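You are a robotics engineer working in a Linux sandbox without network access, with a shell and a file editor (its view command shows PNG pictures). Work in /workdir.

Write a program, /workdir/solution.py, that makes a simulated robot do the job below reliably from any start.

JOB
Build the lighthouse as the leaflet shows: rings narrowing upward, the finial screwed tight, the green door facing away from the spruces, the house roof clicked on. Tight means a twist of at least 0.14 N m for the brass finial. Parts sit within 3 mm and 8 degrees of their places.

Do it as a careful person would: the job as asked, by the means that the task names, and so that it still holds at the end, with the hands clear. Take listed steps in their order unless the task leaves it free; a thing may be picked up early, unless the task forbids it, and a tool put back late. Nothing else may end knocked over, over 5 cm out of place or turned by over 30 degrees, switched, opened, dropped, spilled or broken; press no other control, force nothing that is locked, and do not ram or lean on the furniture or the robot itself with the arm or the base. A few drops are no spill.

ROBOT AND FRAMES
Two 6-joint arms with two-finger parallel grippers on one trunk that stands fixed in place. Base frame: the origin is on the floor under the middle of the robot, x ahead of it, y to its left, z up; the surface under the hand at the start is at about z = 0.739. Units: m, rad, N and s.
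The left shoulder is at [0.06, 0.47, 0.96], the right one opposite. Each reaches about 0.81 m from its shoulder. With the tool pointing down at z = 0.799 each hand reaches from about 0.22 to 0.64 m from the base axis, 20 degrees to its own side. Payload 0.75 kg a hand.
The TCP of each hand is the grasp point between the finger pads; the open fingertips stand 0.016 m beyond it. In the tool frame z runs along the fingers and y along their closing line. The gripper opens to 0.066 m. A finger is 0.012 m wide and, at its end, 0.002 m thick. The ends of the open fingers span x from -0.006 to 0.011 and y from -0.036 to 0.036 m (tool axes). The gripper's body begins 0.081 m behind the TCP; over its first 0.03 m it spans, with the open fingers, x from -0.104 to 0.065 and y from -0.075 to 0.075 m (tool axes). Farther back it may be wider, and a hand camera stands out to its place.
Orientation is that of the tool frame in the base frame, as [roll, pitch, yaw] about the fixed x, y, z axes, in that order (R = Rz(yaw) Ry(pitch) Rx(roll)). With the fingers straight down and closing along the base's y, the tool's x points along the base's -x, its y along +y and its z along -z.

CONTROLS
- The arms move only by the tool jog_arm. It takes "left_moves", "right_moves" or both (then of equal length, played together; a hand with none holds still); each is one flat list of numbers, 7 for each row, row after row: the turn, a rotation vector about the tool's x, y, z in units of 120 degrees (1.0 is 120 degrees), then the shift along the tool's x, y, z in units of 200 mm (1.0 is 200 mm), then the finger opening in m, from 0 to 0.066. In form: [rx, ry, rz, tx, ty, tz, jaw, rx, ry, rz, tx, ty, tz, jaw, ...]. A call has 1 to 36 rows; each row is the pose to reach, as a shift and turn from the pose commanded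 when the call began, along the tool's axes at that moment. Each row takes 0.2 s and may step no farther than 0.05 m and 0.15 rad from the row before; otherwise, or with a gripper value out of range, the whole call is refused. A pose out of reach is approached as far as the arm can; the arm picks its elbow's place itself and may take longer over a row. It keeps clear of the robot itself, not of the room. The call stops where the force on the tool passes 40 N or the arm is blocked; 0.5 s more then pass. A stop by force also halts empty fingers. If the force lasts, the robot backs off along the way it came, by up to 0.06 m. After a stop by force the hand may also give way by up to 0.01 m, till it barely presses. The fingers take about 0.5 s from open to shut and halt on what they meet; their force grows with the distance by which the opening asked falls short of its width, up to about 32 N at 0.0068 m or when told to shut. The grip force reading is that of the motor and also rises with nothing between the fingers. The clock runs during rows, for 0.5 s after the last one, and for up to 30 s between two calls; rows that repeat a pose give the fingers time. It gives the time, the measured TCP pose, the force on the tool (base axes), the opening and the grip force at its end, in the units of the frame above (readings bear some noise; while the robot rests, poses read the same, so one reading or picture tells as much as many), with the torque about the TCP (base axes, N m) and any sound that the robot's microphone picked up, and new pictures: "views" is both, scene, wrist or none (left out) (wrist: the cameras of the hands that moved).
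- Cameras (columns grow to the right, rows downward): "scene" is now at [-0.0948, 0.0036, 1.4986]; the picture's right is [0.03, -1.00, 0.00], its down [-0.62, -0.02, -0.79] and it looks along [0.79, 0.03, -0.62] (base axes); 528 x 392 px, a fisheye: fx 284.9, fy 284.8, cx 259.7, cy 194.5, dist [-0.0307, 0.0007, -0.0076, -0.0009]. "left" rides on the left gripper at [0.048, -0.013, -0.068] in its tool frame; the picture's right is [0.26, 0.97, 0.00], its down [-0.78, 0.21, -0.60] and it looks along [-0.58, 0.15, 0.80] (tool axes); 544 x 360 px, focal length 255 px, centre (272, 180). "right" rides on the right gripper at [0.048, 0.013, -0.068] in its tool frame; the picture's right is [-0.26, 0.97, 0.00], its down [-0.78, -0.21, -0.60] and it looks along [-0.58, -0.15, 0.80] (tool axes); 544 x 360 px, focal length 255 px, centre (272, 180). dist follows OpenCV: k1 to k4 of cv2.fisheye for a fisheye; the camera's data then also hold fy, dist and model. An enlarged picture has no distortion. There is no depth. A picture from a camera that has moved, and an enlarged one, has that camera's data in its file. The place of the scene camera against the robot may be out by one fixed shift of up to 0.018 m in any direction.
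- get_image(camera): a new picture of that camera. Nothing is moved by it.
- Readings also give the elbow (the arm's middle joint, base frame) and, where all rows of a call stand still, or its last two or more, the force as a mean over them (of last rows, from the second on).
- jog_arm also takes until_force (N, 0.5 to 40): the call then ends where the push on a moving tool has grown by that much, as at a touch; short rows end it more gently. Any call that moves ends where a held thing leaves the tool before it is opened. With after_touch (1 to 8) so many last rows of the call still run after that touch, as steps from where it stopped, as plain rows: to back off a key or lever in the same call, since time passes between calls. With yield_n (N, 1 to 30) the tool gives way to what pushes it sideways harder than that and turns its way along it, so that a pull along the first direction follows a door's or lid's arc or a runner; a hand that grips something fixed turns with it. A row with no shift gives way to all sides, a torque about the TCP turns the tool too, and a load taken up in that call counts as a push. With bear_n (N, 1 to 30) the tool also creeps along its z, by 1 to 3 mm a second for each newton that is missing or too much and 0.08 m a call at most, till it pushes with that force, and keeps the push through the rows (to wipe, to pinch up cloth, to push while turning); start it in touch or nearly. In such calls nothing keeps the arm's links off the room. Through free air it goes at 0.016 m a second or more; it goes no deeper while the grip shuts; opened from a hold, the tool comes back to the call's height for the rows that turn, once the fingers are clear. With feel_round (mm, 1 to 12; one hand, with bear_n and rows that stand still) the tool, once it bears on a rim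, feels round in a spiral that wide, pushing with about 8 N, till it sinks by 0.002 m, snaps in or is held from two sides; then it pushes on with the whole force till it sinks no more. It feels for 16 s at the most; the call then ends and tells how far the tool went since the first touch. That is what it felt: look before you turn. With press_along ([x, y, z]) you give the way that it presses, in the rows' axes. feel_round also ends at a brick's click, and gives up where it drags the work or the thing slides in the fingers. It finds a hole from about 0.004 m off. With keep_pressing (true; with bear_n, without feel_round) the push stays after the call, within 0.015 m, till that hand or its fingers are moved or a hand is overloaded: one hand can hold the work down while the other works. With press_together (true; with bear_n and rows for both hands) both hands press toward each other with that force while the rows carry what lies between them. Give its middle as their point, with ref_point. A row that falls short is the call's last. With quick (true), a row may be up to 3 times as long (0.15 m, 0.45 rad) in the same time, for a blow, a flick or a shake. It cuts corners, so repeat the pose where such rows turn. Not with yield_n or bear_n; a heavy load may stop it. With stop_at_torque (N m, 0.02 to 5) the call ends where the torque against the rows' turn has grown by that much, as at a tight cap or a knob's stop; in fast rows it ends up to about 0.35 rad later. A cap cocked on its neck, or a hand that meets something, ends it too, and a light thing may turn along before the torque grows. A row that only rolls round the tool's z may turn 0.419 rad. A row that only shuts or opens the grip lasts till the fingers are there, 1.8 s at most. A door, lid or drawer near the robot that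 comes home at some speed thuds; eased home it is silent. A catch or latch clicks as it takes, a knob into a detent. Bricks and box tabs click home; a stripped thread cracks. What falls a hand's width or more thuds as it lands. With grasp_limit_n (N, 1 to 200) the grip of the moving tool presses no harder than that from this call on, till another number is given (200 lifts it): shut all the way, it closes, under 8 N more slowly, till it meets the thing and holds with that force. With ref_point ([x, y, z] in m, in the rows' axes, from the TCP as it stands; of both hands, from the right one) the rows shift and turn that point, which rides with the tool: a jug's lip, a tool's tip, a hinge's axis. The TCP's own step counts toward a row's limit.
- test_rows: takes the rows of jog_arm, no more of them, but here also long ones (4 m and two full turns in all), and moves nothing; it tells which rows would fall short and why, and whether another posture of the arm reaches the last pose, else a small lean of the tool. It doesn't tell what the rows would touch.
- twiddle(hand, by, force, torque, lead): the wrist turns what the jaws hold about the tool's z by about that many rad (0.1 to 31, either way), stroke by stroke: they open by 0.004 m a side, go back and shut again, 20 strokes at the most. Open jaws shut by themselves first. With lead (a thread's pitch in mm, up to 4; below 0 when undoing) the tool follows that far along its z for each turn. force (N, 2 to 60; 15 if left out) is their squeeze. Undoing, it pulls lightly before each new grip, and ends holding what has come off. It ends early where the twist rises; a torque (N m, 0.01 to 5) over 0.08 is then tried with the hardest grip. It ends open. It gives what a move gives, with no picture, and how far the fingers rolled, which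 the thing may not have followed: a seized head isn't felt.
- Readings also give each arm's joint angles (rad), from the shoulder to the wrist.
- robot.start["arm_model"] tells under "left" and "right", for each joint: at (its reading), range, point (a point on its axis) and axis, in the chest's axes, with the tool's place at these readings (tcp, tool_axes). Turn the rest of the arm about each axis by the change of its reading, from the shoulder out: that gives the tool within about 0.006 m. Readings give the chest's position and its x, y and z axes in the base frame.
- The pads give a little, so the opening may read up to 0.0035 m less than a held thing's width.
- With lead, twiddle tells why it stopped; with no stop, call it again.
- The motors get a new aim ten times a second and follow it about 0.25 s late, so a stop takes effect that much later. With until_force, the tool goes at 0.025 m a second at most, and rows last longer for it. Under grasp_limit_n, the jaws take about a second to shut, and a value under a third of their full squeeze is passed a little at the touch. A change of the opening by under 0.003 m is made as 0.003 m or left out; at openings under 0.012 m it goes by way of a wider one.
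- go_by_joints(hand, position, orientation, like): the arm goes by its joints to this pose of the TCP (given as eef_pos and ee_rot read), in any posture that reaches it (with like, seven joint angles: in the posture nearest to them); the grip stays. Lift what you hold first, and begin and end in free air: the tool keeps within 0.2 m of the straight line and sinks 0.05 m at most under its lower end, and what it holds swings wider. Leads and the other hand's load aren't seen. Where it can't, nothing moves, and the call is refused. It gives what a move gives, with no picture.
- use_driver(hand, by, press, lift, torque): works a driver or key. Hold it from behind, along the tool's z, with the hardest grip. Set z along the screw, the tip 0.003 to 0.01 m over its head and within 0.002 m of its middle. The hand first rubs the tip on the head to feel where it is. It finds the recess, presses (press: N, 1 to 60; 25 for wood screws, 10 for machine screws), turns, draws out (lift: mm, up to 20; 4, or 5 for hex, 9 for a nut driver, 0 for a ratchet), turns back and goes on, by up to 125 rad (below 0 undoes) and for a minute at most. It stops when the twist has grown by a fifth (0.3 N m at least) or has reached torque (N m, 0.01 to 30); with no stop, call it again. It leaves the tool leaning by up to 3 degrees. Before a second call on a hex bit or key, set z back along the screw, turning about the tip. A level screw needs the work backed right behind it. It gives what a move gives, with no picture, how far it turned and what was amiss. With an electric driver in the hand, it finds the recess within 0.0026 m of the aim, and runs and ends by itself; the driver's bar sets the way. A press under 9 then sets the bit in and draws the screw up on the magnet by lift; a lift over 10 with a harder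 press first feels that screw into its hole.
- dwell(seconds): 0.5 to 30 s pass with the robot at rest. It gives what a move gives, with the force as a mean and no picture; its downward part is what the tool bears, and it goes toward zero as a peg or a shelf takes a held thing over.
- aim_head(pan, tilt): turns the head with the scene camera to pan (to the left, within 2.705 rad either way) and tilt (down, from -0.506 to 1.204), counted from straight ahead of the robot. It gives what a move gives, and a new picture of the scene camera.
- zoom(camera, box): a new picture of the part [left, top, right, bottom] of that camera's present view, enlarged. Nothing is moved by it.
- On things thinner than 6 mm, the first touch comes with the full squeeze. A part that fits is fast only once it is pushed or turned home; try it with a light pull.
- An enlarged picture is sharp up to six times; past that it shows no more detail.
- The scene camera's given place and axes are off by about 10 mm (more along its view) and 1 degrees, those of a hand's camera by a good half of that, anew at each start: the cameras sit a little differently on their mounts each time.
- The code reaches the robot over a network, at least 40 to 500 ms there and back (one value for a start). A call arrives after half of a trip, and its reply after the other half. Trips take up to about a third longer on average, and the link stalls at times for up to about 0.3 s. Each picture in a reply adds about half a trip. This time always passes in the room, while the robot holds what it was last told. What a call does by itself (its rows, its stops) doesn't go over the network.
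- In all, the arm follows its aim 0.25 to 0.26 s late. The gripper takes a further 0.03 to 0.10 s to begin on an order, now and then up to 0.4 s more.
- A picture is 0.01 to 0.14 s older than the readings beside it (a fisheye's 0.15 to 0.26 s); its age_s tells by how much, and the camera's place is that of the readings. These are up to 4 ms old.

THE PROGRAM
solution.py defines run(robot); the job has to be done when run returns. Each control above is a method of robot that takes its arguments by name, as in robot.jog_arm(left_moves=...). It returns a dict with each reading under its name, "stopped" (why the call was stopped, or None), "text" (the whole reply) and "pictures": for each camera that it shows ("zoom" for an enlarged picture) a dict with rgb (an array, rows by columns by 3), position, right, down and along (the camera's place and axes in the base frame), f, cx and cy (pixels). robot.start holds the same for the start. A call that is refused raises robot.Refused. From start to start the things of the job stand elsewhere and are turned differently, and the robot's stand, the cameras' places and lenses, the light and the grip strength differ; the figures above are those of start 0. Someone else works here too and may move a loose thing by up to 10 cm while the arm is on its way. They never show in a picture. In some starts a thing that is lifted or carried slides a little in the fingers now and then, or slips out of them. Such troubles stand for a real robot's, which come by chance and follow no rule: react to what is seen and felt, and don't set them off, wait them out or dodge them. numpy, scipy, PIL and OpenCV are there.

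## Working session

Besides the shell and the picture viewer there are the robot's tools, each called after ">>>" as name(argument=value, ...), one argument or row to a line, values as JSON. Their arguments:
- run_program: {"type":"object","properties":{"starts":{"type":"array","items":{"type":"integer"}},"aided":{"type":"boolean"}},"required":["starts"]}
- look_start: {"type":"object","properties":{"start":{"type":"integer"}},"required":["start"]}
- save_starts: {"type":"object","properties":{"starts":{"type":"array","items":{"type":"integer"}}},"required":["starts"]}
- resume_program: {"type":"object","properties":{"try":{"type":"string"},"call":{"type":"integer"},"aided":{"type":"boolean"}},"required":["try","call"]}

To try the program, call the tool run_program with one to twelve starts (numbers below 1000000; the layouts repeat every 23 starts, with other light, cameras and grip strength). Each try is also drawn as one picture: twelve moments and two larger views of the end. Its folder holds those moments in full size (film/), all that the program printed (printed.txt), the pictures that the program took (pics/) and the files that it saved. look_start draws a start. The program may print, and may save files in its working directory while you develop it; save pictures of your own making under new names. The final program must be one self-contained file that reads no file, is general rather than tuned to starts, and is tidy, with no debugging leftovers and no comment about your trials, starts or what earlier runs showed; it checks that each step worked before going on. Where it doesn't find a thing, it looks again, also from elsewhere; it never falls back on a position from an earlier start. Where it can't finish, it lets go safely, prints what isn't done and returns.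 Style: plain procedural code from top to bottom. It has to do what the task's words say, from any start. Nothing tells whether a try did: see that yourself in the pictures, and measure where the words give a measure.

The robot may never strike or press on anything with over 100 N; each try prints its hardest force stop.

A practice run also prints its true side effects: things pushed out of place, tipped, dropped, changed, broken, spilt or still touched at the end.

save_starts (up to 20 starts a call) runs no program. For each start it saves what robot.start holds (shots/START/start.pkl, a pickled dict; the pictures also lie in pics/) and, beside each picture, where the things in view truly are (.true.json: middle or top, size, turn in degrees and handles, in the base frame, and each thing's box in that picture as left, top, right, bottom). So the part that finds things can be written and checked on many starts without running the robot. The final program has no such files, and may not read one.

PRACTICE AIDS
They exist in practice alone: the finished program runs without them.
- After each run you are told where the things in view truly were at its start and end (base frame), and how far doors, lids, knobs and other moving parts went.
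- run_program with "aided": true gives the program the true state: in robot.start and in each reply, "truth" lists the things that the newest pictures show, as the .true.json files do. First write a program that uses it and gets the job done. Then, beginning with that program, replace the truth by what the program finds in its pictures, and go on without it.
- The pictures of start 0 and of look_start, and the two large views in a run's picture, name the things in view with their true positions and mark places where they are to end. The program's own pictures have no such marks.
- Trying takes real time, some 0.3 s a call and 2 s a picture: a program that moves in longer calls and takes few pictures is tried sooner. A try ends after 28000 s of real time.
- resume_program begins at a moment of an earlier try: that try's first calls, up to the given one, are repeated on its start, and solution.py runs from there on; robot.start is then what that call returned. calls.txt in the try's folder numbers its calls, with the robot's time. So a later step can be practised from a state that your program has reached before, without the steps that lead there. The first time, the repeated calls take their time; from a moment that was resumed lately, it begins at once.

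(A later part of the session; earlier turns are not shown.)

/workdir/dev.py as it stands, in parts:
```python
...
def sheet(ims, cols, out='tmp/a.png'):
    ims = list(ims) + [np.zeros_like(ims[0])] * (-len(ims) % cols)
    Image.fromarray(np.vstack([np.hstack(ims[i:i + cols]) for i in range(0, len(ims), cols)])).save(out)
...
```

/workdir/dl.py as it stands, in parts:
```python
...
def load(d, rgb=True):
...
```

```bash
cd /workdir && cat src/45_motion.py src/50_survey.py src/55_calibrate.py
```

```text
# ---------------------------------------------------------------- moving the soft arms

PLAY = np.array([3, 17, 7.5, 3, 3, 3.5]) * 1e-3  # rad by which friction holds each joint back
GIVE = np.array([0, 3.1, 1.5, 6, 8, 0]) * 1e-3  # rad by which each joint sinks under 1 N m of the arm's weight
# Spreads of what the readings do not show: the joints' zeros, their bending under load, the base's height and tilt.
FLAWS = np.array([8, 10, 10, 30, 30, 50, 1.5, 2, 3, 3, 2, 8, 8]) * 1e-3


def read_pose(reply, hand):
    roll, pitch, yaw = reply[hand + '_ee_rot']
    return pose(about(2, yaw) @ about(1, pitch) @ about(0, roll), reply[hand + '_eef_pos'])


def new_arm(hand, start):
    angles = joints_for(hand, read_pose(start, hand))
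    picture = prepare(start['pictures'][hand])
    return SimpleNamespace(hand=hand, command=links(hand, angles - GIVE * weight_torque(hand, angles))[0], jaw=WIDE,
                           flaws=0 * FLAWS, bias=np.zeros(6), play=0.8 * PLAY, way=np.zeros(6), gain=np.ones(3), load=np.zeros((0, 4)),
                           mount=inv(read_pose(start, hand)) @ picture['given'])


def true_pose(hand, angles, flaws):
    T = links(hand, angles + flaws[:6] + np.pad(flaws[6:10], 1) * weight_torque(hand, angles))[0]
    return pose(turn([*flaws[11:13], 0]), SHOULDER[hand] + flaws[10] * Z) @ shifted(T, -SHOULDER[hand])


def true_angles(arm, angles):
    """The joint angles at which a flawless arm would have its tool where this one has it at these readings."""
    return joints_for(arm.hand, true_pose(arm.hand, angles, arm.flaws))


def read_angles(arm, q):
    """The readings at which the tool is where a flawless arm has it at q."""
    base = pose(turn([*arm.flaws[11:13], 0]), SHOULDER[arm.hand] + arm.flaws[10] * Z)
    angles = joints_for(arm.hand, shifted(inv(base) @ links(arm.hand, q)[0], SHOULDER[arm.hand])) - arm.flaws[:6]
    return angles - np.pad(arm.flaws[6:10], 1) * weight_torque(arm.hand, angles)


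def note(w, reply):
    """Takes the arms' state from a reply."""
    for hand, arm in w.arms.items():
        arm.angles = joints_for(hand, read_pose(reply, hand))
        arm.q = true_angles(arm, arm.angles)
        arm.tcp, arm.gap = links(hand, arm.q)[0], reply[hand + '_finger_gap']
        arm.force = np.array(reply.get(hand + '_mean force', reply[hand + '_contact_force']))
        arm.torque = np.array(reply[hand + '_torque'])
    w.reply = reply
    return reply


def send(w, arm, commands, **options):
    """Plays commanded joint angles as rows of jog_arm; tells whether all were played."""
    knots = [joints_for(arm.hand, arm.command), *commands]
    poses = links(arm.hand, np.concatenate([spaced(arm.hand, pair, 0.047)[1:] for pair in zip(knots, knots[1:])]))[0]
    for k in range(0, len(poses), 36):
        rows = [[*turn_vector(T) / (120 * DEG), *T[:3, 3] / 0.2, arm.jaw] for T in inv(arm.command) @ poses[k:k + 36]]
        reply = note(w, w.robot.jog_arm(**{arm.hand + '_moves': np.ravel(rows).tolist()}, **options))
        arm.command = poses[k:k + 36][-1]
        if reply['stopped'] or 'out of reach' in reply['text']:
            arm.command = links(arm.hand, arm.angles - lag(arm, arm.angles, arm.way))[0]
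            return False
    return True


def lag(arm, angles, way):
    """How far the joints read from their commands; way tells, from -1 to 1, how each is pulled against its friction."""
    return GIVE * weight_torque(arm.hand, angles) - arm.play * way + arm.bias


def follow(w, arm, knots, step=0.04, learn=True, **options):
    """Moves through true joint angles, leading each joint by its lag, and learns from where it comes to rest."""
    path = read_angles(arm, spaced(arm.hand, [arm.q, *knots], step, ease=step > 0.01))
    ways = [arm.way]
    for change in np.diff(path, axis=0):
        ways.append(np.clip(ways[-1] + change / 0.0015, -1, 1))
    arm.way = ways[-1]
    commands = (path - lag(arm, path, np.array(ways)))[1:]
    done = send(w, arm, [*commands, commands[-1]], **options)
    if done and learn:
        miss = np.clip(arm.angles - path[-1], -0.05, 0.05) * (np.abs(arm.way) > 0.9)
        arm.bias = arm.bias + 0.6 * miss
        arm.play = np.clip(arm.play - 0.2 * np.clip(miss, -0.01, 0.01) * arm.way, 0.2 * PLAY, 2 * PLAY)
    return done


def travel(w, arm, goal, room=None, **options):
    return follow(w, arm, route(w, room or obstacles(w), arm, goal), **options)


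def line(arm, T):
    """Joint angles along the straight way from the tool's present pose to T."""
    x = np.append(T[:3, 3] - arm.tcp[:3, 3], turn_vector(T[:3, :3] @ arm.tcp[:3, :3].T))
    return joints_for(arm.hand, np.array([nudged(arm.tcp, x * t) for t in np.linspace(0, 1, 13)[1:]]))


def settle(w, arm, T, within=0.8 * MM, tries=5):
    """Corrects the tool's pose in free air until it is near enough to T."""
    for _ in range(tries):
        if norm((T - arm.tcp)[:3, 3]) < within and norm(T - arm.tcp) < 0.012:
            break
        follow(w, arm, [joints_for(arm.hand, T)], 0.005)


def park(w, arm):
    goal = joints_for(arm.hand, tool([0.25, 0.68 * SIDE[arm.hand], 1.0], 40 * DEG * SIDE[arm.hand]))
    if np.abs(goal - arm.q).max() > 0.2:
        follow(w, arm, [goal] if w.furniture is None else route(w, obstacles(w), arm, goal))


# ---------------------------------------------------------------- the view from the head


def mosaic(tiles, f=1600, size=(2500, 900)):
    """One picture, evenly exposed, out of enlarged pictures that share an axis."""
    rgb, cover = np.zeros(size[::-1] + (3,), np.float32), np.zeros(size[::-1], bool)
    cx, cy = size[0] / 2, size[1] / 2
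    for tile in tiles:
        k = f / tile['f']
        A = np.array([[k, 0, cx - 0.5 - k * (tile['cx'] - 0.5)], [0, k, cy - 0.5 - k * (tile['cy'] - 0.5)]])
        part = cv2.warpAffine(tile['rgb'], A, size, flags=cv2.INTER_CUBIC, borderMode=cv2.BORDER_REPLICATE)
        new = cv2.warpAffine(np.full(tile['rgb'].shape[:2], 255, np.uint8), A, size) == 255
        both = new & cover
        gain = np.median((rgb[both] + 1) / (part[both] + 1.0)) if both.any() else 1.0
        rgb[new & ~cover] = part[new & ~cover] * gain
        cover |= new
    return {**tiles[0], 'rgb': rgb, 'f': f, 'cx': cx, 'cy': cy}


def project(pic, points):
    return pixels(pic, apply(inv(pic['camera']), points))


def on_level(pic, uv, z):
    """Where the rays through pixels meet the level z."""
    rays = np.insert((uv - pic['centre']) / pic['f'], 2, 1, -1) @ pic['camera'][:3, :3].T
    return pic['camera'][:3, 3] + rays * (z - pic['camera'][2, 3]) / rays[..., 2:]


def top_view(pic, z, cell=3 * MM):
    """The picture laid out on the level z, with x down its rows, and the point of each pixel."""
    points = np.stack(np.meshgrid(np.arange(0.2, 0.85, cell), np.arange(-0.65, 0.65, cell), z, indexing='ij'), -1)[:, :, 0]
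    return sample(cv2.blur(pic['rgb'], (3, 3)), project(pic, points)), points


def paint_map(pic, mesh, T, canvas=None):
    """The paint that a mesh at T shows at each pixel; 255 where it shows none."""
    canvas = np.full(pic['rgb'].shape[:2], 255, np.uint8) if canvas is None else canvas
    V = apply(T, mesh['V'])
    front = np.flatnonzero(((mesh['N'] @ T[:3, :3].T) * V[mesh['F'][:, 0]]).sum(1) < 0)
    corners = np.int32(np.clip(pixels(pic, V), -1e4, 1e4) * 16)[mesh['F']]
    for face in front:
        cv2.fillConvexPoly(canvas, corners[face], int(mesh['paint'][face]), cv2.LINE_8, 4)
    return canvas


def stone_gain(pic, T):
    """The gains that give the ledge, seen at T, its usual colour."""
    return STONE_COLOUR / np.median(pic['rgb'][paint_map(pic, LEDGE, T) == STONE], axis=0)


def find_flat(shown, points, mesh, weights):
    """Rough pose of a flat thing in a top view, from the weight that each of its paints has in shown."""
    above = dict(rgb=np.zeros((129, 129, 3)), f=100 / (3 * MM), centre=np.array([64, 64]))
    shown = np.pad(np.float32(shown), 64)
    best = (-np.inf,)
    for yaw in np.arange(0, 360, 3) * DEG:
        T = scaled(pose(about(2, yaw)), USUAL_SIZE)
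        paints = paint_map(above, mesh, pose(np.array([Y, X, -Z]), 100 * Z) @ T)
        around = cv2.dilate(np.uint8(paints != 255), np.ones((7, 7)))
        pattern = np.select([paints == paint for paint in weights], list(weights.values()), -1.0 * around)
        _, score, _, (column, row) = cv2.minMaxLoc(cv2.matchTemplate(shown, np.float32(pattern), cv2.TM_CCORR))
        if score > best[0]:
            best = score, shifted(T, points[row, column])
    return best[1]


def find_ledge(pic, table):
    view, points = top_view(pic, table + DECK * MM)
    pale = np.log(view.min(2) + 8)
    pale = np.clip((pale - np.median(pale)) / 0.25 - 1, -1, 1)
    return find_flat(pale, points - Z * DECK * MM, LEDGE, {STONE: 1, SHADE: -4})


def find_mats(pic, ledge):
    """Rough poses of the green mats to the left and to the right of the ledge."""
    view, points = top_view(pic, ledge[2, 3] + MAT_THICKNESS * MM)
    green = 2 * likeness(tone(view), MAT) - 1
    return [scaled(find_flat(green * (side * (points[..., 1] - ledge[1, 3]) > 0), points - Z * MAT_THICKNESS * MM, PAD, {MAT: 1}),
                   ledge[2, 2] / USUAL_SIZE) for side in (1, -1)]


def find_leaflet(pic, ledge):
    """The ends of the line on which the leaflet stands: the near edge of the large white patch behind the ledge."""
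    t = tone(pic['rgb'])
    white = (t[..., 2] > 0.1) & (np.abs(t[..., :2] + [0, 0.03]).max(-1) < 0.09)
    white &= cv2.erode(paint_map(pic, LEDGE, inv(pic['camera']) @ ledge), np.ones((15, 15))) == 255
    _, labels, stats, _ = cv2.connectedComponentsWithStats(cv2.morphologyEx(np.uint8(white), cv2.MORPH_CLOSE, np.ones((3, 61))))
    card = labels == 1 + stats[1:, cv2.CC_STAT_AREA].argmax()
    columns = np.flatnonzero(card.any(0))
    foot = on_level(pic, np.stack([columns, len(card) - card[::-1, columns].argmax(0)], 1), ledge[2, 3])
    slope, offset = siegelslopes(foot[::4, 0], foot[::4, 1])
    y = foot[np.abs(foot[:, 0] - offset - slope * foot[:, 1]) < 0.08, 1]
    return np.array([[offset + slope * end, end, ledge[2, 3]] for end in (y.min(), y.max())])


def zoom(w, u, v, half=43):
    """An enlarged picture of the scene camera round the direction (u, v, 1), which its fisheye bends."""
    lens = w.lens
    off_axis = max(np.hypot(u, v), 1e-9)
    angle = np.arctan(off_axis)
    bent = angle * np.polyval([*lens['dist'][::-1], 1], angle ** 2) / off_axis * lens['f']
    half = half / (1 + u * u) * lens['f'] / 285
    centre = np.clip([lens['cx'] + bent * u, lens['cy'] + bent * v], half, np.array(lens['rgb'].shape[1::-1]) - half)
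    return w.robot.zoom(camera='scene', box=[int(edge) for edge in (*centre - half, *centre + half)])['pictures']['zoom']


def survey(w):
    """A detailed picture of the whole table."""
    far, near = (0, -0.25, 0.25, -0.5, 0.5), (-0.125, 0.125, -0.375, 0.375, -0.625, 0.625)
    return mosaic([zoom(w, u, -0.125) for u in far] + [zoom(w, u, 0.1) for u in near])


def fit_flat(pic, mesh, T):
    """The support that a thing on the table finds near T, and its pose there."""
    sight = dict(pic=pic, mesh=mesh, place=lambda x: inv(pic['camera']) @ scaled(level_nudge(T, x), 1 + x[3]))
    x = fit([sight], [0.01, 0.01, 0.05, 0.04 if mesh is LEDGE else 0.004], (16, 10, 6, 4))[0]
    return sight['support'], pic['camera'] @ sight['place'](x)


def find_furniture(w, picture):
    """Finds ledge, mats and leaflet as well as the scene camera alone can; returns its picture in true colours."""
    pic = prepare(picture)
    w.head = pic['camera'] = pic['given']
    rough = find_ledge(pic, w.table)
    w.gain = stone_gain(pic, inv(w.head) @ rough)
    pic = dict(prepare(picture, w.gain), camera=w.head)
    w.ledge = fit_flat(pic, LEDGE, rough)[1]
    w.mats = [max((fit_flat(pic, PAD, T @ pose(about(2, yaw))) for yaw in (0, np.pi / 2)), key=lambda found: found[0])[1]
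              for T in find_mats(pic, w.ledge)]
    w.leaflet = find_leaflet(pic, w.ledge)
    w.furniture = furniture(w)
    return pic


# ---------------------------------------------------------------- calibration


def finger_screen(arm, gap):
    return fingers_mesh(gap), inv(arm.mount)


def find_mount(arm, pics):
    """Corrects the place of a hand's camera by where it sees the open fingers."""
    mesh, T = finger_screen(arm, WIDE)
    given = arm.mount
    shift = np.median([(inv(slide(pic, mesh, T, 16 * MM, 32 * MM)) - given)[:3, 3] for pic in pics[::4]], axis=0)
    sights = [dict(pic=pic, mesh=mesh, count=60, place=lambda x: inv(nudged(given, x))) for pic in pics]
    arm.mount = nudged(given, fit(sights, [6 * MM] * 3 + [0.006] * 3, (12, 8, 5, 3), [*shift, 0, 0, 0])[0])


def calibrate(w, rounds):
    """Makes the cameras, the arms' flaws and the places of ledge and mats agree with all pictures.

    rounds holds, for each hand, where the ledge stood and the pictures taken by head and hand meanwhile.
    """
    spreads = dict(height=[0.012], size=[0.03], things=[0.02, 0.02, 0.05] * 4, scene=[0.015] * 6,
                   **{hand: [2 * MM] * 3 + [0.006] * 3 + list(FLAWS) for hand in HANDS})
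    sigma = np.concatenate(list(spreads.values()))
    at = dict(zip(spreads, np.split(np.arange(len(sigma)), np.cumsum([len(v) for v in spreads.values()]))))
    things = [*w.mats, *(ledge for ledge, _ in rounds)]

    def thing(k, x):
        return scaled(shifted(level_nudge(things[k], x[at['things']][3 * k:]), Z * x[0]), 1 + x[1])

    def mount(hand, x):
        return nudged(w.arms[hand].mount, x[at[hand]])

    def camera(pic, x):
        if 'hand' not in pic:
            return nudged(w.head, x[at['scene']])
        return true_pose(pic['hand'], pic['angles'], x[at[pic['hand']]][6:]) @ mount(pic['hand'], x)

    sights = []
    for ledge, (_, pics) in enumerate(rounds, 2):
        for pic in pics:
            own, screens = at[pic.get('hand', 'scene')], []
            if 'hand' in pic:
                screens = [finger_screen(w.arms[pic['hand']], pic['gap'])]
                sights.append(dict(pic=pic, mesh=screens[0][0], free=own[:6], count=60,
                                   place=lambda x, pic=pic: inv(mount(pic['hand'], x))))
            for k, mesh in ((0, PAD), (1, PAD), (ledge, LEDGE)):
                sights.append(dict(pic=pic, mesh=mesh, others=screens, free=[0, 1, *at['things'][3 * k:3 * k + 3], *own],
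                                   count=250 if mesh is LEDGE else 100,
                                   place=lambda x, pic=pic, k=k: inv(camera(pic, x)) @ thing(k, x)))
    x = fit(sights, sigma, (44, 28, 16, 10, 6, 4, 3))[0]
    w.mats, w.ledge, w.head = [thing(0, x), thing(1, x)], thing(3, x), nudged(w.head, x[at['scene']])
    w.size, w.table = w.ledge[2, 2], w.ledge[2, 3]
    for hand, arm in w.arms.items():
        arm.flaws, arm.mount = x[at[hand]][6:], mount(hand, x)
    return [s['support'] for s in sights if s['mesh'] is LEDGE]


def view_poses(w, room, arm, point, distance, margin):
    """Joint angles, with margin to spare all round, from which a hand's camera sees point past the fingers."""
    bearing = np.arctan2(*(point - SHOULDER[arm.hand])[1::-1])
    heading, lean, roll = np.array(list(itertools.product((-40, 0, 40), (0, 25, 50), (0, -45, 45, -90, 90, -150, 150)))).T * DEG
    T = tool(point, bearing + heading, lean, roll)
    T = shifted(T, -T[:, :3, :3] @ apply(arm.mount, distance * unit(Z - 0.25 * Y)))
    q = joints_for(arm.hand, T)
    q = q[(leeway(q) > 0.1) & (T[:, 2, 3] > w.table + 0.11 + margin)]
    return q[clearance(w, room, arm.hand, q, WIDE, enough=margin) >= margin]


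def hand_picture(w, arm):
    picture = w.robot.get_image(camera=arm.hand)['pictures'][arm.hand]
    return dict(prepare(picture, arm.gain), hand=arm.hand, angles=arm.angles, gap=arm.gap, camera=arm.tcp @ arm.mount)


def look_round(w, arm):
    """Pictures of the ledge and of the arm's own mat, from postures that differ as much as they can."""
    room, mat = obstacles(w), w.mats[HANDS.index(arm.hand)]
    shots = []
    for T, count in ((mat, 4), (w.ledge, 8)):
        options = np.concatenate([view_poses(w, room, arm, T[:3, 3], distance, 0.045) for distance in (0.24, 0.31, 0.38)])
        chosen = [options[0]]
        while len(chosen) < count:
            chosen.append(options[norm((options[:, None] - chosen) * [3, 2, 2, 1, 1, 0.5], axis=2).min(1).argmax()])
        for q in sorted(chosen, key=lambda q: q[5]):
            travel(w, arm, q, room)
            shots.append(hand_picture(w, arm))
    park(w, arm)
    return shots


def get_bearings(w):
    """Surveys the table and calibrates both arms against it; returns the survey."""
    for arm in w.arms.values():
        park(w, arm)
    w.robot.aim_head(pan=0.0, tilt=0.9)
    note(w, w.robot.dwell(seconds=1.0))
    scene, shots = find_furniture(w, survey(w)), []
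    for arm in w.arms.values():
        own = look_round(w, arm)
        find_mount(arm, own)
        gain = np.median([stone_gain(pic, inv(pic['camera']) @ w.ledge) for pic in own[-8:]], axis=0)
        arm.gain = gain / gain[1]
        shots += [dict(pic, rgb=pic['rgb'] * np.float32(arm.gain)) for pic in own]
    supports = calibrate(w, scene, shots)
    print(np.round(supports, 2))
    w.leaflet = find_leaflet(scene, w.ledge)
    w.furniture = furniture(w)
    return scene
```

```bash
cd /workdir && cat src/60_plan.py src/89_world.py exp/head.py exp/proto.py exp/e10.py dev.py dl.py pics.py lg.py keep.sh
```

```text
# ---------------------------------------------------------------- choosing grasps


def grasps_of(grips, size):
    """Poses of the tool in a part's frame, the width that each holds, and a cost for holding less firmly."""
    poses, widths, costs = [], [], []
    for (axis, width, height), side, pitch, (depth, higher) in itertools.product(
            grips, (1, -1), np.arange(-150, 180, 7.5), ((5, 0), (11, 0), (11, 2.5), (11, 5), (11, 8), (13, 0))):
        R = np.column_stack([np.cross(side * axis, -Z), side * axis, -Z]) @ about(1, pitch * DEG)
        poses.append(pose(R, ((height * size + higher) * Z - R @ [3.3, 0, depth]) * MM))
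        widths.append(width * size * MM)
        costs.append(0.12 * higher + 0.004 * depth ** 2 + 0.5 * (pitch / 90) ** 2 + 0.06 * max(0, width * size - 48))
    return np.array(poses), np.array(widths), np.array(costs)


def new_part(step, size):
    name, at, height, turns, grips = step
    mesh = dict(MESHES[name], V=MESHES[name]['V'] * size)
    grasps, widths, costs = grasps_of(grips, size)
    return SimpleNamespace(name=name, mesh=mesh, shell=shell(mesh['V'], 2 * MM), seat=np.array([*at, height]) * MM * size,
                           turns=pose(about(2, np.arange(turns) * 2 * np.pi / turns)), on_rod=at == ROD,
                           grasps=grasps, widths=widths, costs=costs, T=None, done=False)


def goal_of(w, part):
    return scaled(w.ledge, 1 / w.size) @ pose(p=part.seat)


def opening(width):
    return min(WIDE, width + 0.016)


def way_in(T, rise):
    """Tool poses at a grasp T, backed off from it along the fingers, and raised over it."""
    backed = [shifted(T, -back * T[..., :3, 2]) for back in (0, 0.012, 0.028, 0.05)]
    return np.stack(backed + [shifted(T, share * rise * Z) for share in (0.2, 0.45, 0.7, 1)], -3)


def station(w, part, T, rise=0.05, toll=0.0):
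    """A pose of a part, with a first estimate of what each hand, grasp and turn of it costs there."""
    tools = T @ part.turns @ part.grasps[:, None]
    corners = np.array([(x, y, z) for x, half, z in ((-112, 25, -97), (65, 4, -62), (0, 75, -72)) for y in (-half, half)]) * MM
    clear = (tools[..., 2, :3] @ corners.T).min(-1) + tools[..., 2, 3] > w.table + 5 * MM
    costs = np.full((2, *clear.shape), np.inf)
    for cost, hand in zip(costs, HANDS):
        q = joints_for(hand, way_in(tools[clear], rise)[:, [0, 3, 5, 7]])
        spare = leeway(q).min(1)
        strain = 6 * np.maximum(0.4 - spare, 0) ** 2 + 0.08 * (q[:, 0, 3] ** 2 + 0.3 * q[:, 0, 5] ** 2)
        cost[clear] = np.where(spare > 0, toll + strain + 0.5 * (1 + tools[clear][:, 2, 2]), np.inf)
    return SimpleNamespace(T=T, rise=rise, costs=costs.reshape(-1, len(part.turns)), checked=set())


def leg_of(part, stop, choice):
    """The hand, the grasp's number and the tool's pose for the cheapest turn of a choice."""
    hand, k = divmod(choice, len(part.grasps))
    return HANDS[hand], k, stop.T @ part.turns[stop.costs[choice].argmin()] @ part.grasps[k]


def check(w, room, part, stop, choice):
    """Adds to the costs of a choice at a station for coming close to things; tells whether it was checked before."""
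    known = True
    while (choice, (spin := stop.costs[choice].argmin())) not in stop.checked and np.isfinite(stop.costs[choice, spin]):
        hand, k, T = leg_of(part, stop, choice)
        q = joints_for(hand, way_in(T, stop.rise))
        free = clearance(w, room, hand, q[:1], opening(part.widths[k]), enough=0.008)[0]
        if free > 0.5 * MM:
            free = clearance(w, room, hand, q, opening(part.widths[k]), enough=0.008).min()
        stop.costs[choice, spin] += 1.5 * MM / free - 0.15 if free > 0.5 * MM and leeway(q).min() > 0 else np.inf
        stop.checked.add((choice, spin))
        known = False
    return known


def cheapest_chain(w, room, part, start, rests, goals):
    """The cheapest series of legs (choice, from, to) that brings a part from start to a goal by way of up to two rests."""
    stops = [start, *rests, *goals]
    table = np.array([stop.costs.min(1) for stop in stops])
    while True:
        reached, trail, best = np.where(np.arange(len(stops)) == 0, 0, np.inf), [], (np.inf,)
        for legs in range(1, 4 if rests else 2):
            taking = reached[:, None] + table
            putting = taking.min(0) + np.tile(part.costs, 2) + table
            reached = putting.min(1)
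            trail.append((taking.argmin(0), putting.argmin(1)))
            end = len(stops) - len(goals) + reached[-len(goals):].argmin()
            best = min(best, (reached[end], legs, end))
            reached[-len(goals):] = np.inf
        if np.isinf(best[0]):
            return np.inf, []
        chain, end = [], best[2]
        for sources, choices in trail[:best[1]][::-1]:
            chain.insert(0, (choices[end], sources[choices[end]], end))
            end = chain[0][1]
        ends = [(choice, k) for choice, *pair in chain for k in pair]
        if all([check(w, room, part, stops[k], choice) for choice, k in ends]):
            return best[0], [(choice, stops[a], stops[b]) for choice, a, b in chain]
        for choice, k in ends:
            table[k, choice] = stops[k].costs[choice].min()


# ---------------------------------------------------------------- the job


def new_world(robot):
    w = SimpleNamespace(robot=robot, arms={hand: new_arm(hand, robot.start) for hand in HANDS}, table=0.739, furniture=None, parts=[],
                        lens=robot.start['pictures']['scene'])
    note(w, robot.start)
    return w


import pickle, time, os, sys
np.set_printoptions(linewidth=200, suppress=True, precision=1)
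LOG = []
class Logged:
    def __init__(s, robot):
        s.r = robot; s.start = robot.start; s.Refused = robot.Refused; LOG.append(('start', {}, s.slim(robot.start), 0))
    def slim(s, r):
        r = dict(r); r['pictures'] = {c: {k: v for k, v in p.items() if k != 'rgb'} for c, p in r.get('pictures', {}).items()}; return r
    def __getattr__(s, name):
        def f(**kw):
            t = time.time(); r = getattr(s.r, name)(**kw); LOG.append((name, kw, s.slim(r), time.time() - t)); return r
        return f
def save(w, name='w.pkl'):
    pickle.dump({k: v for k, v in vars(w).items() if k not in ('robot', 'reply', 'furniture')}, open(name, 'wb')); pickle.dump(LOG, open('log.pkl', 'wb'))
def restore(robot, path):
    w = SimpleNamespace(**pickle.load(open(path, 'rb')), robot=Logged(robot)); w.furniture = furniture(w)
    note(w, robot.start if 'left_eef_pos' in robot.start else w.robot.dwell(seconds=0.5)); return w
def extra(r):
    return ' | '.join(l for l in r['text'].split('\n') if not l.startswith(('time_s', 'left_', 'right_', 'left joints', 'right joints', 'chest', 'head pan')))
def show(w, arm, tag, T=None):
    e = '' if T is None else f"err {(arm.tcp - T)[:3, 3] / MM} dq {(arm.q - joints_for(arm.hand, T)) * 1e3}"
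    print(len(LOG) - 1, tag, e, 'F', arm.force, 'gap', round(arm.gap / MM, 1), w.reply[arm.hand + '_grip_force'], extra(w.reply))
NAMES={'tower plinth':'plinth','railed gallery':'gallery','amber lens':'lens','lantern window':'window','lantern dome':'dome','keeper house':'house','brick chimney':'chimney','oil shed':'shed','toy spruce':'spruce'}
def truth_parts(w, truth):
    w.parts=[new_part(s,w.size) for s in STEPS]
    for t in truth:
        for p in w.parts:
            if p.name==NAMES.get(t['name'],t['name']) and p.T is None:
                p.T=w.from_truth@pose(about(2,t['yaw']*DEG),[*t['centre'][:2],t['foot_top_z'][0]]); p.tilt=t['tilt']; break

def grip(w, arm, jaw, force=200):
    arm.jaw = jaw
    return note(w, w.robot.jog_arm(**{arm.hand + '_moves': [0., 0, 0, 0, 0, 0, jaw] * 2}, grasp_limit_n=force))
def snap(w, point, half=25):
    u, v, z = apply(inv(w.head), point); return dict(prepare(zoom(w, u / z, v / z, half), w.gain), camera=w.head)
def relook(w, arm, part):
    pic = hand_picture(w, arm); C = inv(pic['camera']); T0 = part.T
    s = dict(pic=pic, mesh=part.mesh, others=[finger_screen(arm, arm.gap)], place=lambda x: C @ level_nudge(T0, x))
    x, _ = fit([s], [.004, .004, .05 if len(part.turns) < 9 else 1e-6], (12, 8, 5, 3)); print('relook', x * 1e3, round(s['support'], 2))
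    part.T = level_nudge(T0, x); return part.T @ inv(T0)
def inhand(w, arm, part, H0, ledge=False):
    pic = hand_picture(w, arm); C = inv(arm.mount); tcp = arm.tcp; fs = finger_screen(arm, arm.gap)
    H = lambda x: pose(turn(x[3:6]), x[:3]) @ H0
    S = [dict(pic=pic, mesh=part.mesh, others=[fs], place=lambda x: C @ H(x))]
    if ledge:
        S.append(dict(pic=pic, mesh=LEDGE, others=[fs, (part.mesh, C @ H0)], place=lambda x: C @ inv(nudged(tcp, x[6:])) @ w.ledge))
        z = snap(w, tcp[:3, 3], 40)
        S.append(dict(pic=z, mesh=part.mesh, others=[(fs[0], inv(w.head) @ tcp)], place=lambda x: inv(w.head) @ nudged(tcp, x[6:]) @ H(x)))
    x, cov = fit(S, [.003, .001, .003, .02, .1, .02] + [.001] * 3 + [.005] * 3, (20, 12, 8, 5, 3))
    print('inhand', x * 1e3, np.sqrt(np.diag(cov))[:6] * 1e3, [round(float(s['support']), 2) for s in S])
    return inv(tcp) @ nudged(tcp, x[6:]) @ H(x)
def pick(w, arm, part, T, width, force=200):
    room = obstacles(w); arm.jaw = opening(width)
    travel(w, arm, joints_for(arm.hand, shifted(T, -.05 * T[:3, 2])), room)
    T = relook(w, arm, part) @ T
    P = shifted(T, -.012 * T[:3, 2]); follow(w, arm, line(arm, P), .01); show(w, arm, 'near', P)
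    follow(w, arm, line(arm, T), .004); show(w, arm, 'at', T); settle(w, arm, T); show(w, arm, 'settled', T)
    grip(w, arm, 0., force); show(w, arm, f'shut {width / MM:.1f}', T)
    H = inv(arm.tcp) @ part.T
    follow(w, arm, line(arm, shifted(T, .05 * Z)), .01)
    arm.load = np.pad(apply(H, shell(part.mesh['V'], .008)), ((0, 0), (0, 1))); part.T = None
    return inhand(w, arm, part, H)
def plan1(w, p, ups=(0,)):
    room = obstacles(w, p); G = goal_of(w, p); rise = ROD_TOP * MM * w.size - p.seat[2] + .012 if p.on_rod else .04
    c, ch = cheapest_chain(w, room, p, station(w, p, p.T), [], [station(w, p, shifted(G, u * Z), rise - u, 100 * u) for u in ups])
    choice, a, b = ch[0]; h, k, A = leg_of(p, a, choice); B = leg_of(p, b, choice)[2]
    p.T = A @ inv(p.grasps[k])
    print('==', p.name, h, k % 6, 'lean', round(np.arccos(-A[2, 2]) / DEG), joints_for(h, B), 'up', b.T[2, 3] - G[2, 3])
    return w.arms[h], k, A, B, b
def aim(B, grasp, H):
    return B @ inv(grasp) @ inv(H)
def leave(w, arm, part, k, H):
    grip(w, arm, opening(part.widths[k])); show(w, arm, 'opened'); arm.load = np.zeros((0, 4)); part.T = goal_of(w, part)
    follow(w, arm, line(arm, shifted(arm.tcp, -.05 * arm.tcp[:3, 2])), .01); show(w, arm, 'left'); hand_picture(w, arm)
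def raw(w, arm, shifts, **kw):
    rows = [[0, 0, 0, *(arm.command[:3, :3].T @ np.array(s, float) * MM / .2), arm.jaw] for s in shifts]
    note(w, w.robot.jog_arm(**{arm.hand + '_moves': np.ravel(rows).tolist()}, **kw)); arm.command = shifted(arm.command, np.array(shifts[-1]) * MM)
def lagshow(w, arm, tag, T):
    print(tag, (arm.tcp - T)[:3, 3] / MM, 'lag', np.round((arm.angles - joints_for(arm.hand, arm.command)) * 1e3), 'F', arm.force, extra(w.reply))
def press(w, arm, force, n=3, **kw):
    before = arm.tcp
    note(w, w.robot.jog_arm(**{arm.hand + '_moves': [0., 0, 0, 0, 0, 0, arm.jaw] * n}, bear_n=force, press_along=(-arm.command[2, :3]).tolist(), **kw))
    arm.way = np.clip((joints_for(arm.hand, shifted(arm.tcp, -.01 * Z)) - arm.q) / .005, -1, 1)
    arm.command = links(arm.hand, arm.angles - lag(arm, arm.angles, arm.way) - GIVE * (jacobian(arm.hand, arm.q) @ (arm.force - 1.7 * Z)))[0]
def repark(w, arm):
    park(w, arm); T = arm.command
    from scipy.spatial.transform import Rotation as Rot
    lagshow(w, arm, 'parked', T)
    note(w, w.robot.go_by_joints(hand=arm.hand, position=T[:3, 3].tolist(), orientation=Rot.from_matrix(T[:3, :3]).as_euler('xyz').tolist(), like=list(w.reply[arm.hand + '_joint angles']))); lagshow(w, arm, 'byjoints', T)
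    raw(w, arm, [[0, 0, 0]]); lagshow(w, arm, 'still', T)
def run(robot):
    w = restore(robot, '/workdir/tmp/w1.pkl'); truth_parts(w, w.truth0)
    for p in w.parts: p.T = w.extra.get(p.name, p.T)
    P = {p.name: p for p in w.parts if p.T is not None}
    for name in ('house', 'roof', 'chimney', 'finial'):
        p = P[name]; arm, k, A, B, b = plan1(w, p); depth = dict(spruce=12, house=5, roof=8, chimney=18, finial=10)[name] * MM
        H = pick(w, arm, p, A, p.widths[k])
        T = shifted(aim(B, p.grasps[k], H), (depth + .025) * Z)
        if not travel(w, arm, joints_for(arm.hand, T)): show(w, arm, 'LOST'); arm.load = np.zeros((0, 4)); repark(w, arm); continue
        H = inhand(w, arm, p, H, True); G = aim(B, p.grasps[k], H)
        T = shifted(G, (depth + .012) * Z); follow(w, arm, line(arm, T), .004)
        T = shifted(G, (depth + .003) * Z); follow(w, arm, line(arm, T), .004); settle(w, arm, T); show(w, arm, 'tip', T)
        press(w, arm, 3, 10); show(w, arm, 'bore', G)
        if (arm.tcp - G)[2, 3] > depth - 2 * MM: press(w, arm, 8, feel_round=4); show(w, arm, 'felt', G)
        if name == 'finial': break
        press(w, arm, 25 if name == 'roof' else 10, 10); show(w, arm, 'push', G)
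        inhand(w, arm, p, H, True); press(w, arm, 1, 6); show(w, arm, 'eased', G)
        leave(w, arm, p, k, H); repark(w, arm); arm.bias *= 0; snap(w, goal_of(w, p)[:3, 3])
    inhand(w, arm, p, H, True); w.H = H; w.k = k
    note(w, w.robot.dwell(seconds=.5)); save(w)
import glob, sys, time, pickle, json, os
from dl import *
for f in sorted(glob.glob('/workdir/src/*.py')): exec(compile(open(f).read(), f, 'exec'))
np.set_printoptions(linewidth=220, suppress=True, precision=2)
TRUE_S = np.array([0.974,0.981,1.006,1.0265,0.9547,1.0208,1.0129,0.9725,0.9552,1.0093,0.9785,1.0313])/1.0318
def draw(sights, size=400, crop=True, text=''):
    pic = sights[0]['pic']; uv = np.concatenate([s['line']['uv'] for s in sights] + [np.zeros((0, 2))])
    h, w = pic['rgb'].shape[:2]
    if crop and len(uv): c = (uv.min(0) + uv.max(0)) / 2; half = (uv.max(0) - uv.min(0)).max() / 2 + 12
    else: c = np.array([w, h]) / 2; half = w / 2
    k = size / 2 / half
    A = np.array([[k, 0, size / 2 - k * c[0]], [0, k, size / 2 - k * c[1]]])
    im = cv2.warpAffine(np.clip(pic['rgb'], 0, 255).astype(np.uint8), A, (size, size), flags=cv2.INTER_CUBIC)
    for s in sights:
        for p, hh in zip(s['line']['uv'], s.get('hit', np.ones(9999))):
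            q = A @ [*p, 1]; cv2.circle(im, (int(q[0] * 16), int(q[1] * 16)), 10, (0, 255, 255) if hh > 0.5 else (255, 0, 255), -1, cv2.LINE_AA, 4)
    cv2.putText(im, text, (3, 14), 0, 0.45, (255, 255, 0), 1, cv2.LINE_AA)
    return im
def sheet(ims, cols, out='tmp/a.png'):
    ims = list(ims) + [np.zeros_like(ims[0])] * (-len(ims) % cols)
    Image.fromarray(np.vstack([np.hstack(ims[i:i + cols]) for i in range(0, len(ims), cols)])).save(out)
def refine_shape(build, par, sights, fixed=(), sig=1.5, reaches=(6, 4, 3, 3)):
    """sights carry T (camera from model, scaled) or place+sigma; refine par and every pose."""
    keys = [k for k in par if k not in fixed]; p0 = dict(par)
    for reach in reaches:
        cache = {}
        H = np.eye(len(keys)) / sig**2; g = np.array([p0[k] - par[k] for k in keys]) / sig**2
        for s in sights:
            arg = s.get('arg', ())
            if arg not in cache:
                mesh = build(par, *arg); cache[arg] = mesh, [(build({**par, k: par[k] + 0.01}, *arg)['V'] - mesh['V']) / 0.01 for k in keys]
            mesh, dV = cache[arg]; s['mesh'] = mesh
            if 'sigma' not in s: s['place'] = lambda x, T=s['T']: nudged(T, x); s['x'] = None
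            sigma = np.array(s.get('sigma', [0.02] * 3 + [0.2] * 3))
            x, _ = fit([s], sigma, (reach, reach), s.get('x')); s['x'] = x; s['T'] = T = s['place'](x)
            if s['support'] < 0.2: continue
            gap, w, slope = match(s, T, reach * 0.4)
            a, b = mesh['edges'][s['line']['edge']].T; t = s['line']['t'][:, None]; pull = slope[:, [3, 7, 11]] @ T[:3, :3]
            Jp = np.stack([((d[a] * (1 - t) + d[b] * t) * pull).sum(1) for d in dV], 1); Jx = slope @ s['moves']
            A = Jx.T @ (Jx * w[:, None]) + np.diag(sigma ** -2); B = Jp.T @ (Jx * w[:, None])
            H += Jp.T @ (Jp * w[:, None]) - B @ inv(A) @ B.T; g += Jp.T @ (gap * w) - B @ inv(A) @ (Jx.T @ (gap * w) - x / sigma ** 2)
        for k, d in zip(keys, np.linalg.solve(H, g)): par[k] = float(par[k] + d)
    print(' '.join(f'{k}={par[k]:.2f}' + (f'(±{e:.1f})' if e > 0.4 else '') for k, e in zip(keys, np.sqrt(np.diag(inv(H))))), '| support', np.percentile([s['support'] for s in sights], [0, 20, 50, 100]))
def save_par(name, par):
    d = json.load(open('par.json')) if os.path.exists('par.json') else {}
    d[name] = par; json.dump(d, open('par.json', 'w'))
def true_ledge(L, st):
    tr = [t for t in L[0][2]['truth'] if t['name'] == 'granite ledge'][0]
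    return scaled(pose(turn(Z * tr['yaw'] * DEG), [*tr['centre'][:2], tr['foot_top_z'][0]]), TRUE_S[st])
def lock(pic, mesh, T0, reach, rolls=(0,), sig=(0.02, 0.1), others=()):
    best = None
    for roll in rolls:
        c = unit(apply(T0, mesh['V'].mean(0))); T = pose(turn(c * roll * DEG)) @ T0
        T = slide(pic, mesh, T, reach * T[2, 3] / pic['f'], 0, others)
        sg = dict(pic=pic, mesh=mesh, place=lambda x: nudged(T, x), others=others)
        x, _ = fit([sg], [sig[0]] * 3 + [sig[1]] * 3, (12, 8, 6, 4, 3)); sg['T'] = nudged(T, x)
        if best is None or sg['support'] > best['support']: best = sg
    return best
import pickle, json, glob, os
import numpy as np
from PIL import Image
def load(d, rgb=True):
    L = pickle.load(open(d + '/log.pkl', 'rb'))
    files = {}
    for f in sorted(glob.glob(d + '/pics/*.png'), key=lambda f: int(os.path.basename(f).split('_')[0])):
        files.setdefault(f.split('_')[-1][:-4], []).append(f)
    for i, (name, kw, r, dt) in enumerate(L):
        for c, p in r.get('pictures', {}).items():
            p['file'] = files[c].pop(0)
            if rgb: p['rgb'] = np.array(Image.open(p['file']).convert('RGB'))
    return L
import sys,glob,os,cv2,numpy as np
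# pics.py RUN cols width idx...   (idx: slice a:b or ints into the run's picture list)
fs=sorted(glob.glob(f'/workdir/runs/{sys.argv[1]}/pics/*.png'),key=lambda f:int(os.path.basename(f).split('_')[0])); cols,W=int(sys.argv[2]),int(sys.argv[3]); sel=[]
for a in sys.argv[4:]: sel+= fs[slice(*[int(x) if x else None for x in a.split(':')])] if ':' in a else [fs[int(a)]]
H=W*360//544; ims=[]
for f in sel:
    im=cv2.imread(f); k=min(W/im.shape[1],H/im.shape[0]); im=cv2.resize(im,(int(im.shape[1]*k),int(im.shape[0]*k)),interpolation=cv2.INTER_AREA); c=np.zeros((H,W,3),np.uint8); c[:im.shape[0],:im.shape[1]]=im
    cv2.putText(c,f'{fs.index(f)} '+os.path.basename(f)[:-4],(3,14),0,.45,(0,255,255),1); ims.append(c)
ims+=[ims[0]*0]*(-len(ims)%cols); cv2.imwrite('/workdir/tmp/a.png',np.vstack([np.hstack(ims[i:i+cols]) for i in range(0,len(ims),cols)])); print(len(fs))
import pickle,sys
L=pickle.load(open(f'/workdir/runs/{sys.argv[1]}/log.pkl','rb')); pt=0
sel=[int(a) for a in sys.argv[2:]]
for i,(n,kw,r,dt) in enumerate(L):
    x=' | '.join(l for l in r['text'].split('\n') if not l.startswith(('time_s','left_','right_','left joints','right joints','chest','head pan','taken','stops so')) and 'times; it has' not in l)
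    if (x and not sel) or i in sel: print(i,n,{k:(len(v)//7 if 'moves' in k else v) for k,v in kw.items() if k!='press_along'},round(r.get('time_s',pt)-pt,1),x[:400])
    pt=r.get('time_s',pt)
#!/bin/bash
# keep.sh NAME : copy the latest run's data to data/NAME_start
n=$(ls runs | sort | tail -1 | cut -d_ -f1)
for d in runs/${n}_start*; do s=${d##*start}; mkdir -p data/$1_$s; cp -r $d/pics $d/*.pkl $d/printed.txt data/$1_$s/; done
```

```bash
cd /workdir && cat tmp/v.py; ls data tmp shots runs | head -150
```

```text
exec(open('dev.py').read())
ims=[]
for st in map(int,sys.argv[1:]):
    M=pickle.load(open(f'tmp/mos{st}.pkl','rb'))
    ims.append(cv2.resize(np.clip(M['m']['rgb']*M['gain'],0,255).astype(np.uint8),None,fx=.64,fy=.64,interpolation=cv2.INTER_AREA))
sheet(ims,1)
data:
e1_0
e1_1
e1_2
e1_6
e3_3
e4_3
e4_7
e5_0
e5_2
e6_0
e6_1
e7_1
e9_1
sv_0
sv_1
sv_10
sv_11
sv_2
sv_3
sv_4
sv_5
sv_6
sv_7
sv_8
sv_9

runs:
002_start0
003_start0
003_start1
003_start2
003_start6
004_start0
004_start1
004_start10
004_start11
004_start2
004_start3
004_start4
004_start5
004_start6
004_start7
004_start8
004_start9
005_start3
006_start3
006_start7
007_start0
007_start2
008_start0
008_start1
009_start1
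010_start1
011_start1
012_start1
013_start1

shots:
0
1
10
11
2
3
4
5
6
7
8
9

tmp:
a.png
b.png
c.png
c1.py
c2.py
c3.py
cal.pkl
e5_0.png
e5_2.png
f1.py
f2.py
f3.py
f4.py
g1.py
g2.py
g3.py
k1.py
k2.py
k3.py
k4.py
l1.py
ledgeT.pkl
m0.png
m1.png
m1.py
mos.py
mos0.pkl
mos1.pkl
mos10.pkl
mos11.pkl
mos2.pkl
mos3.pkl
mos4.pkl
mos5.pkl
mos6.pkl
mos7.pkl
mos8.pkl
mos9.pkl
p1.py
s.py
s1.py
s2.py
s3.py
v.py
v2.py
w1.pkl
```

View /workdir/start0/pics/000_scene.png

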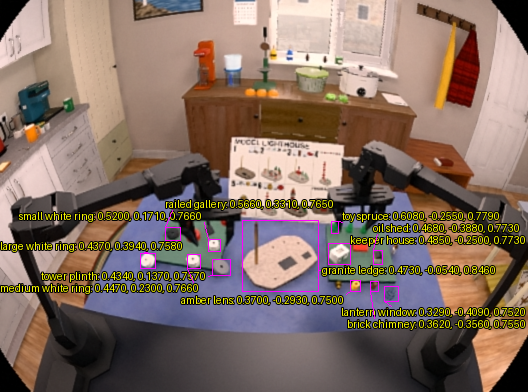

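```bash
cd /workdir && cat tmp/mos.py && python3 tmp/v.py 2 9
```

```text
exec(open('dev.py').read())
def mosaic(st,f=1500):
    L=load(f'data/sv_{st}')
    W,H=2300,800; c=np.array([W/2,430])
    out=np.zeros((H,W,3),np.uint8)
    for n,kw,r,dt in L:
        if kw.get('tag')=='survey':
            p=r['pictures']['zoom']; k=f/p['f']
            A=np.array([[k,0,c[0]-k*(p['cx']-.5)],[0,k,c[1]-k*(p['cy']-.5)]])
            cv2.warpAffine(p['rgb'],A,(W,H),out,cv2.INTER_LINEAR,cv2.BORDER_TRANSPARENT)
    return out
if __name__=='__main__':
    Image.fromarray(np.vstack([cv2.resize(mosaic(int(s)),None,fx=.8,fy=.8,interpolation=cv2.INTER_AREA) for s in sys.argv[1:]])).save('tmp/a.png')
```

View /workdir/tmp/a.png

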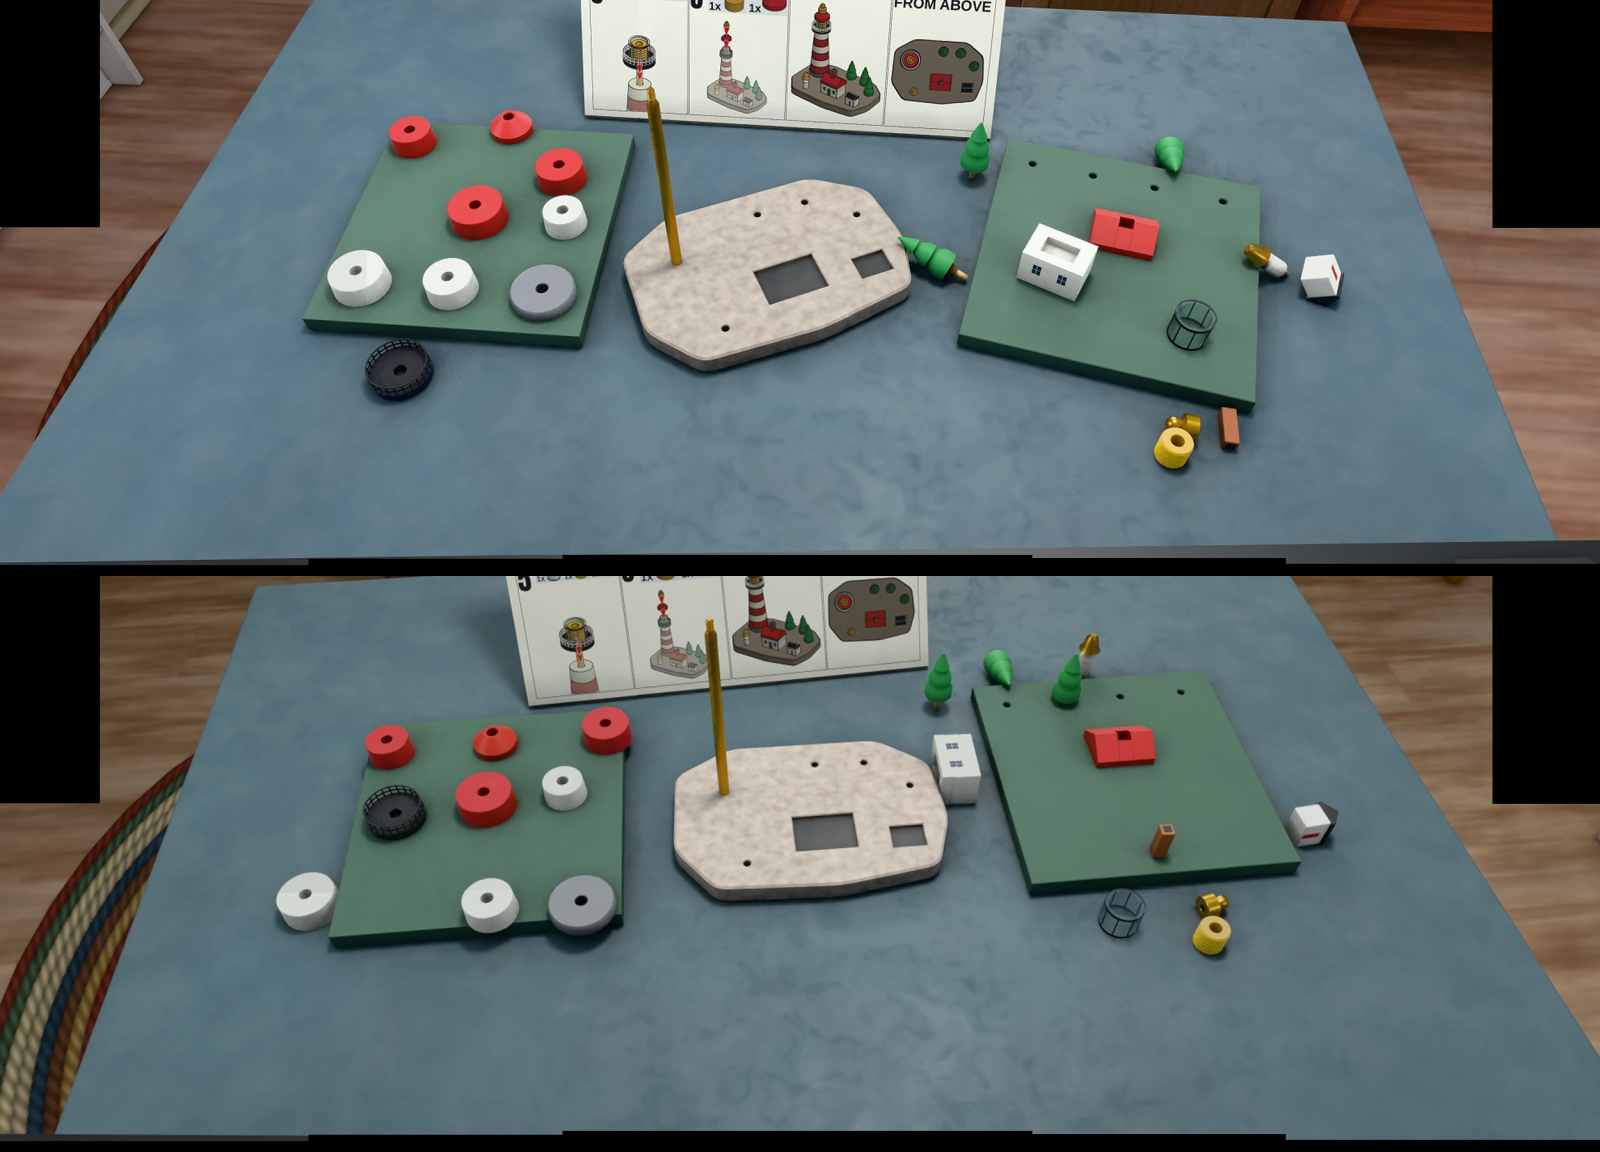

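```bash
cd /workdir && cat > tmp/v3.py <<'E'
exec(open('dev.py').read())
ims=[]
for st in map(int,sys.argv[1:]):
    M=pickle.load(open(f'tmp/mos{st}.pkl','rb'))
    im=cv2.resize(np.clip(M['m']['rgb']*M['gain'],0,255).astype(np.uint8)[50:820,250:2250],None,fx=.45,fy=.45,interpolation=cv2.INTER_AREA); cv2.putText(im,str(st),(5,20),0,.7,(255,255,0),2); ims.append(im)
sheet(ims,2)
print(M.keys(), M['m'].keys(), M['truth'][3])
E
python3 tmp/v3.py 0 1 3 4 5 6 7 8 10 11
```

```text
dict_keys(['m', 'cam', 'W', 'truth', 'mats', 'gain']) dict_keys(['position', 'right', 'down', 'along', 'f', 'cx', 'cy', 'age_s', 'file', 'rgb']) {'name': 'large white ring', 'centre': [0.416, 0.358, 0.774], 'size': [0.051, 0.051, 0.021], 'yaw': 86.0, 'tilt': 0, 'foot_top_z': [0.764, 0.785]}
```

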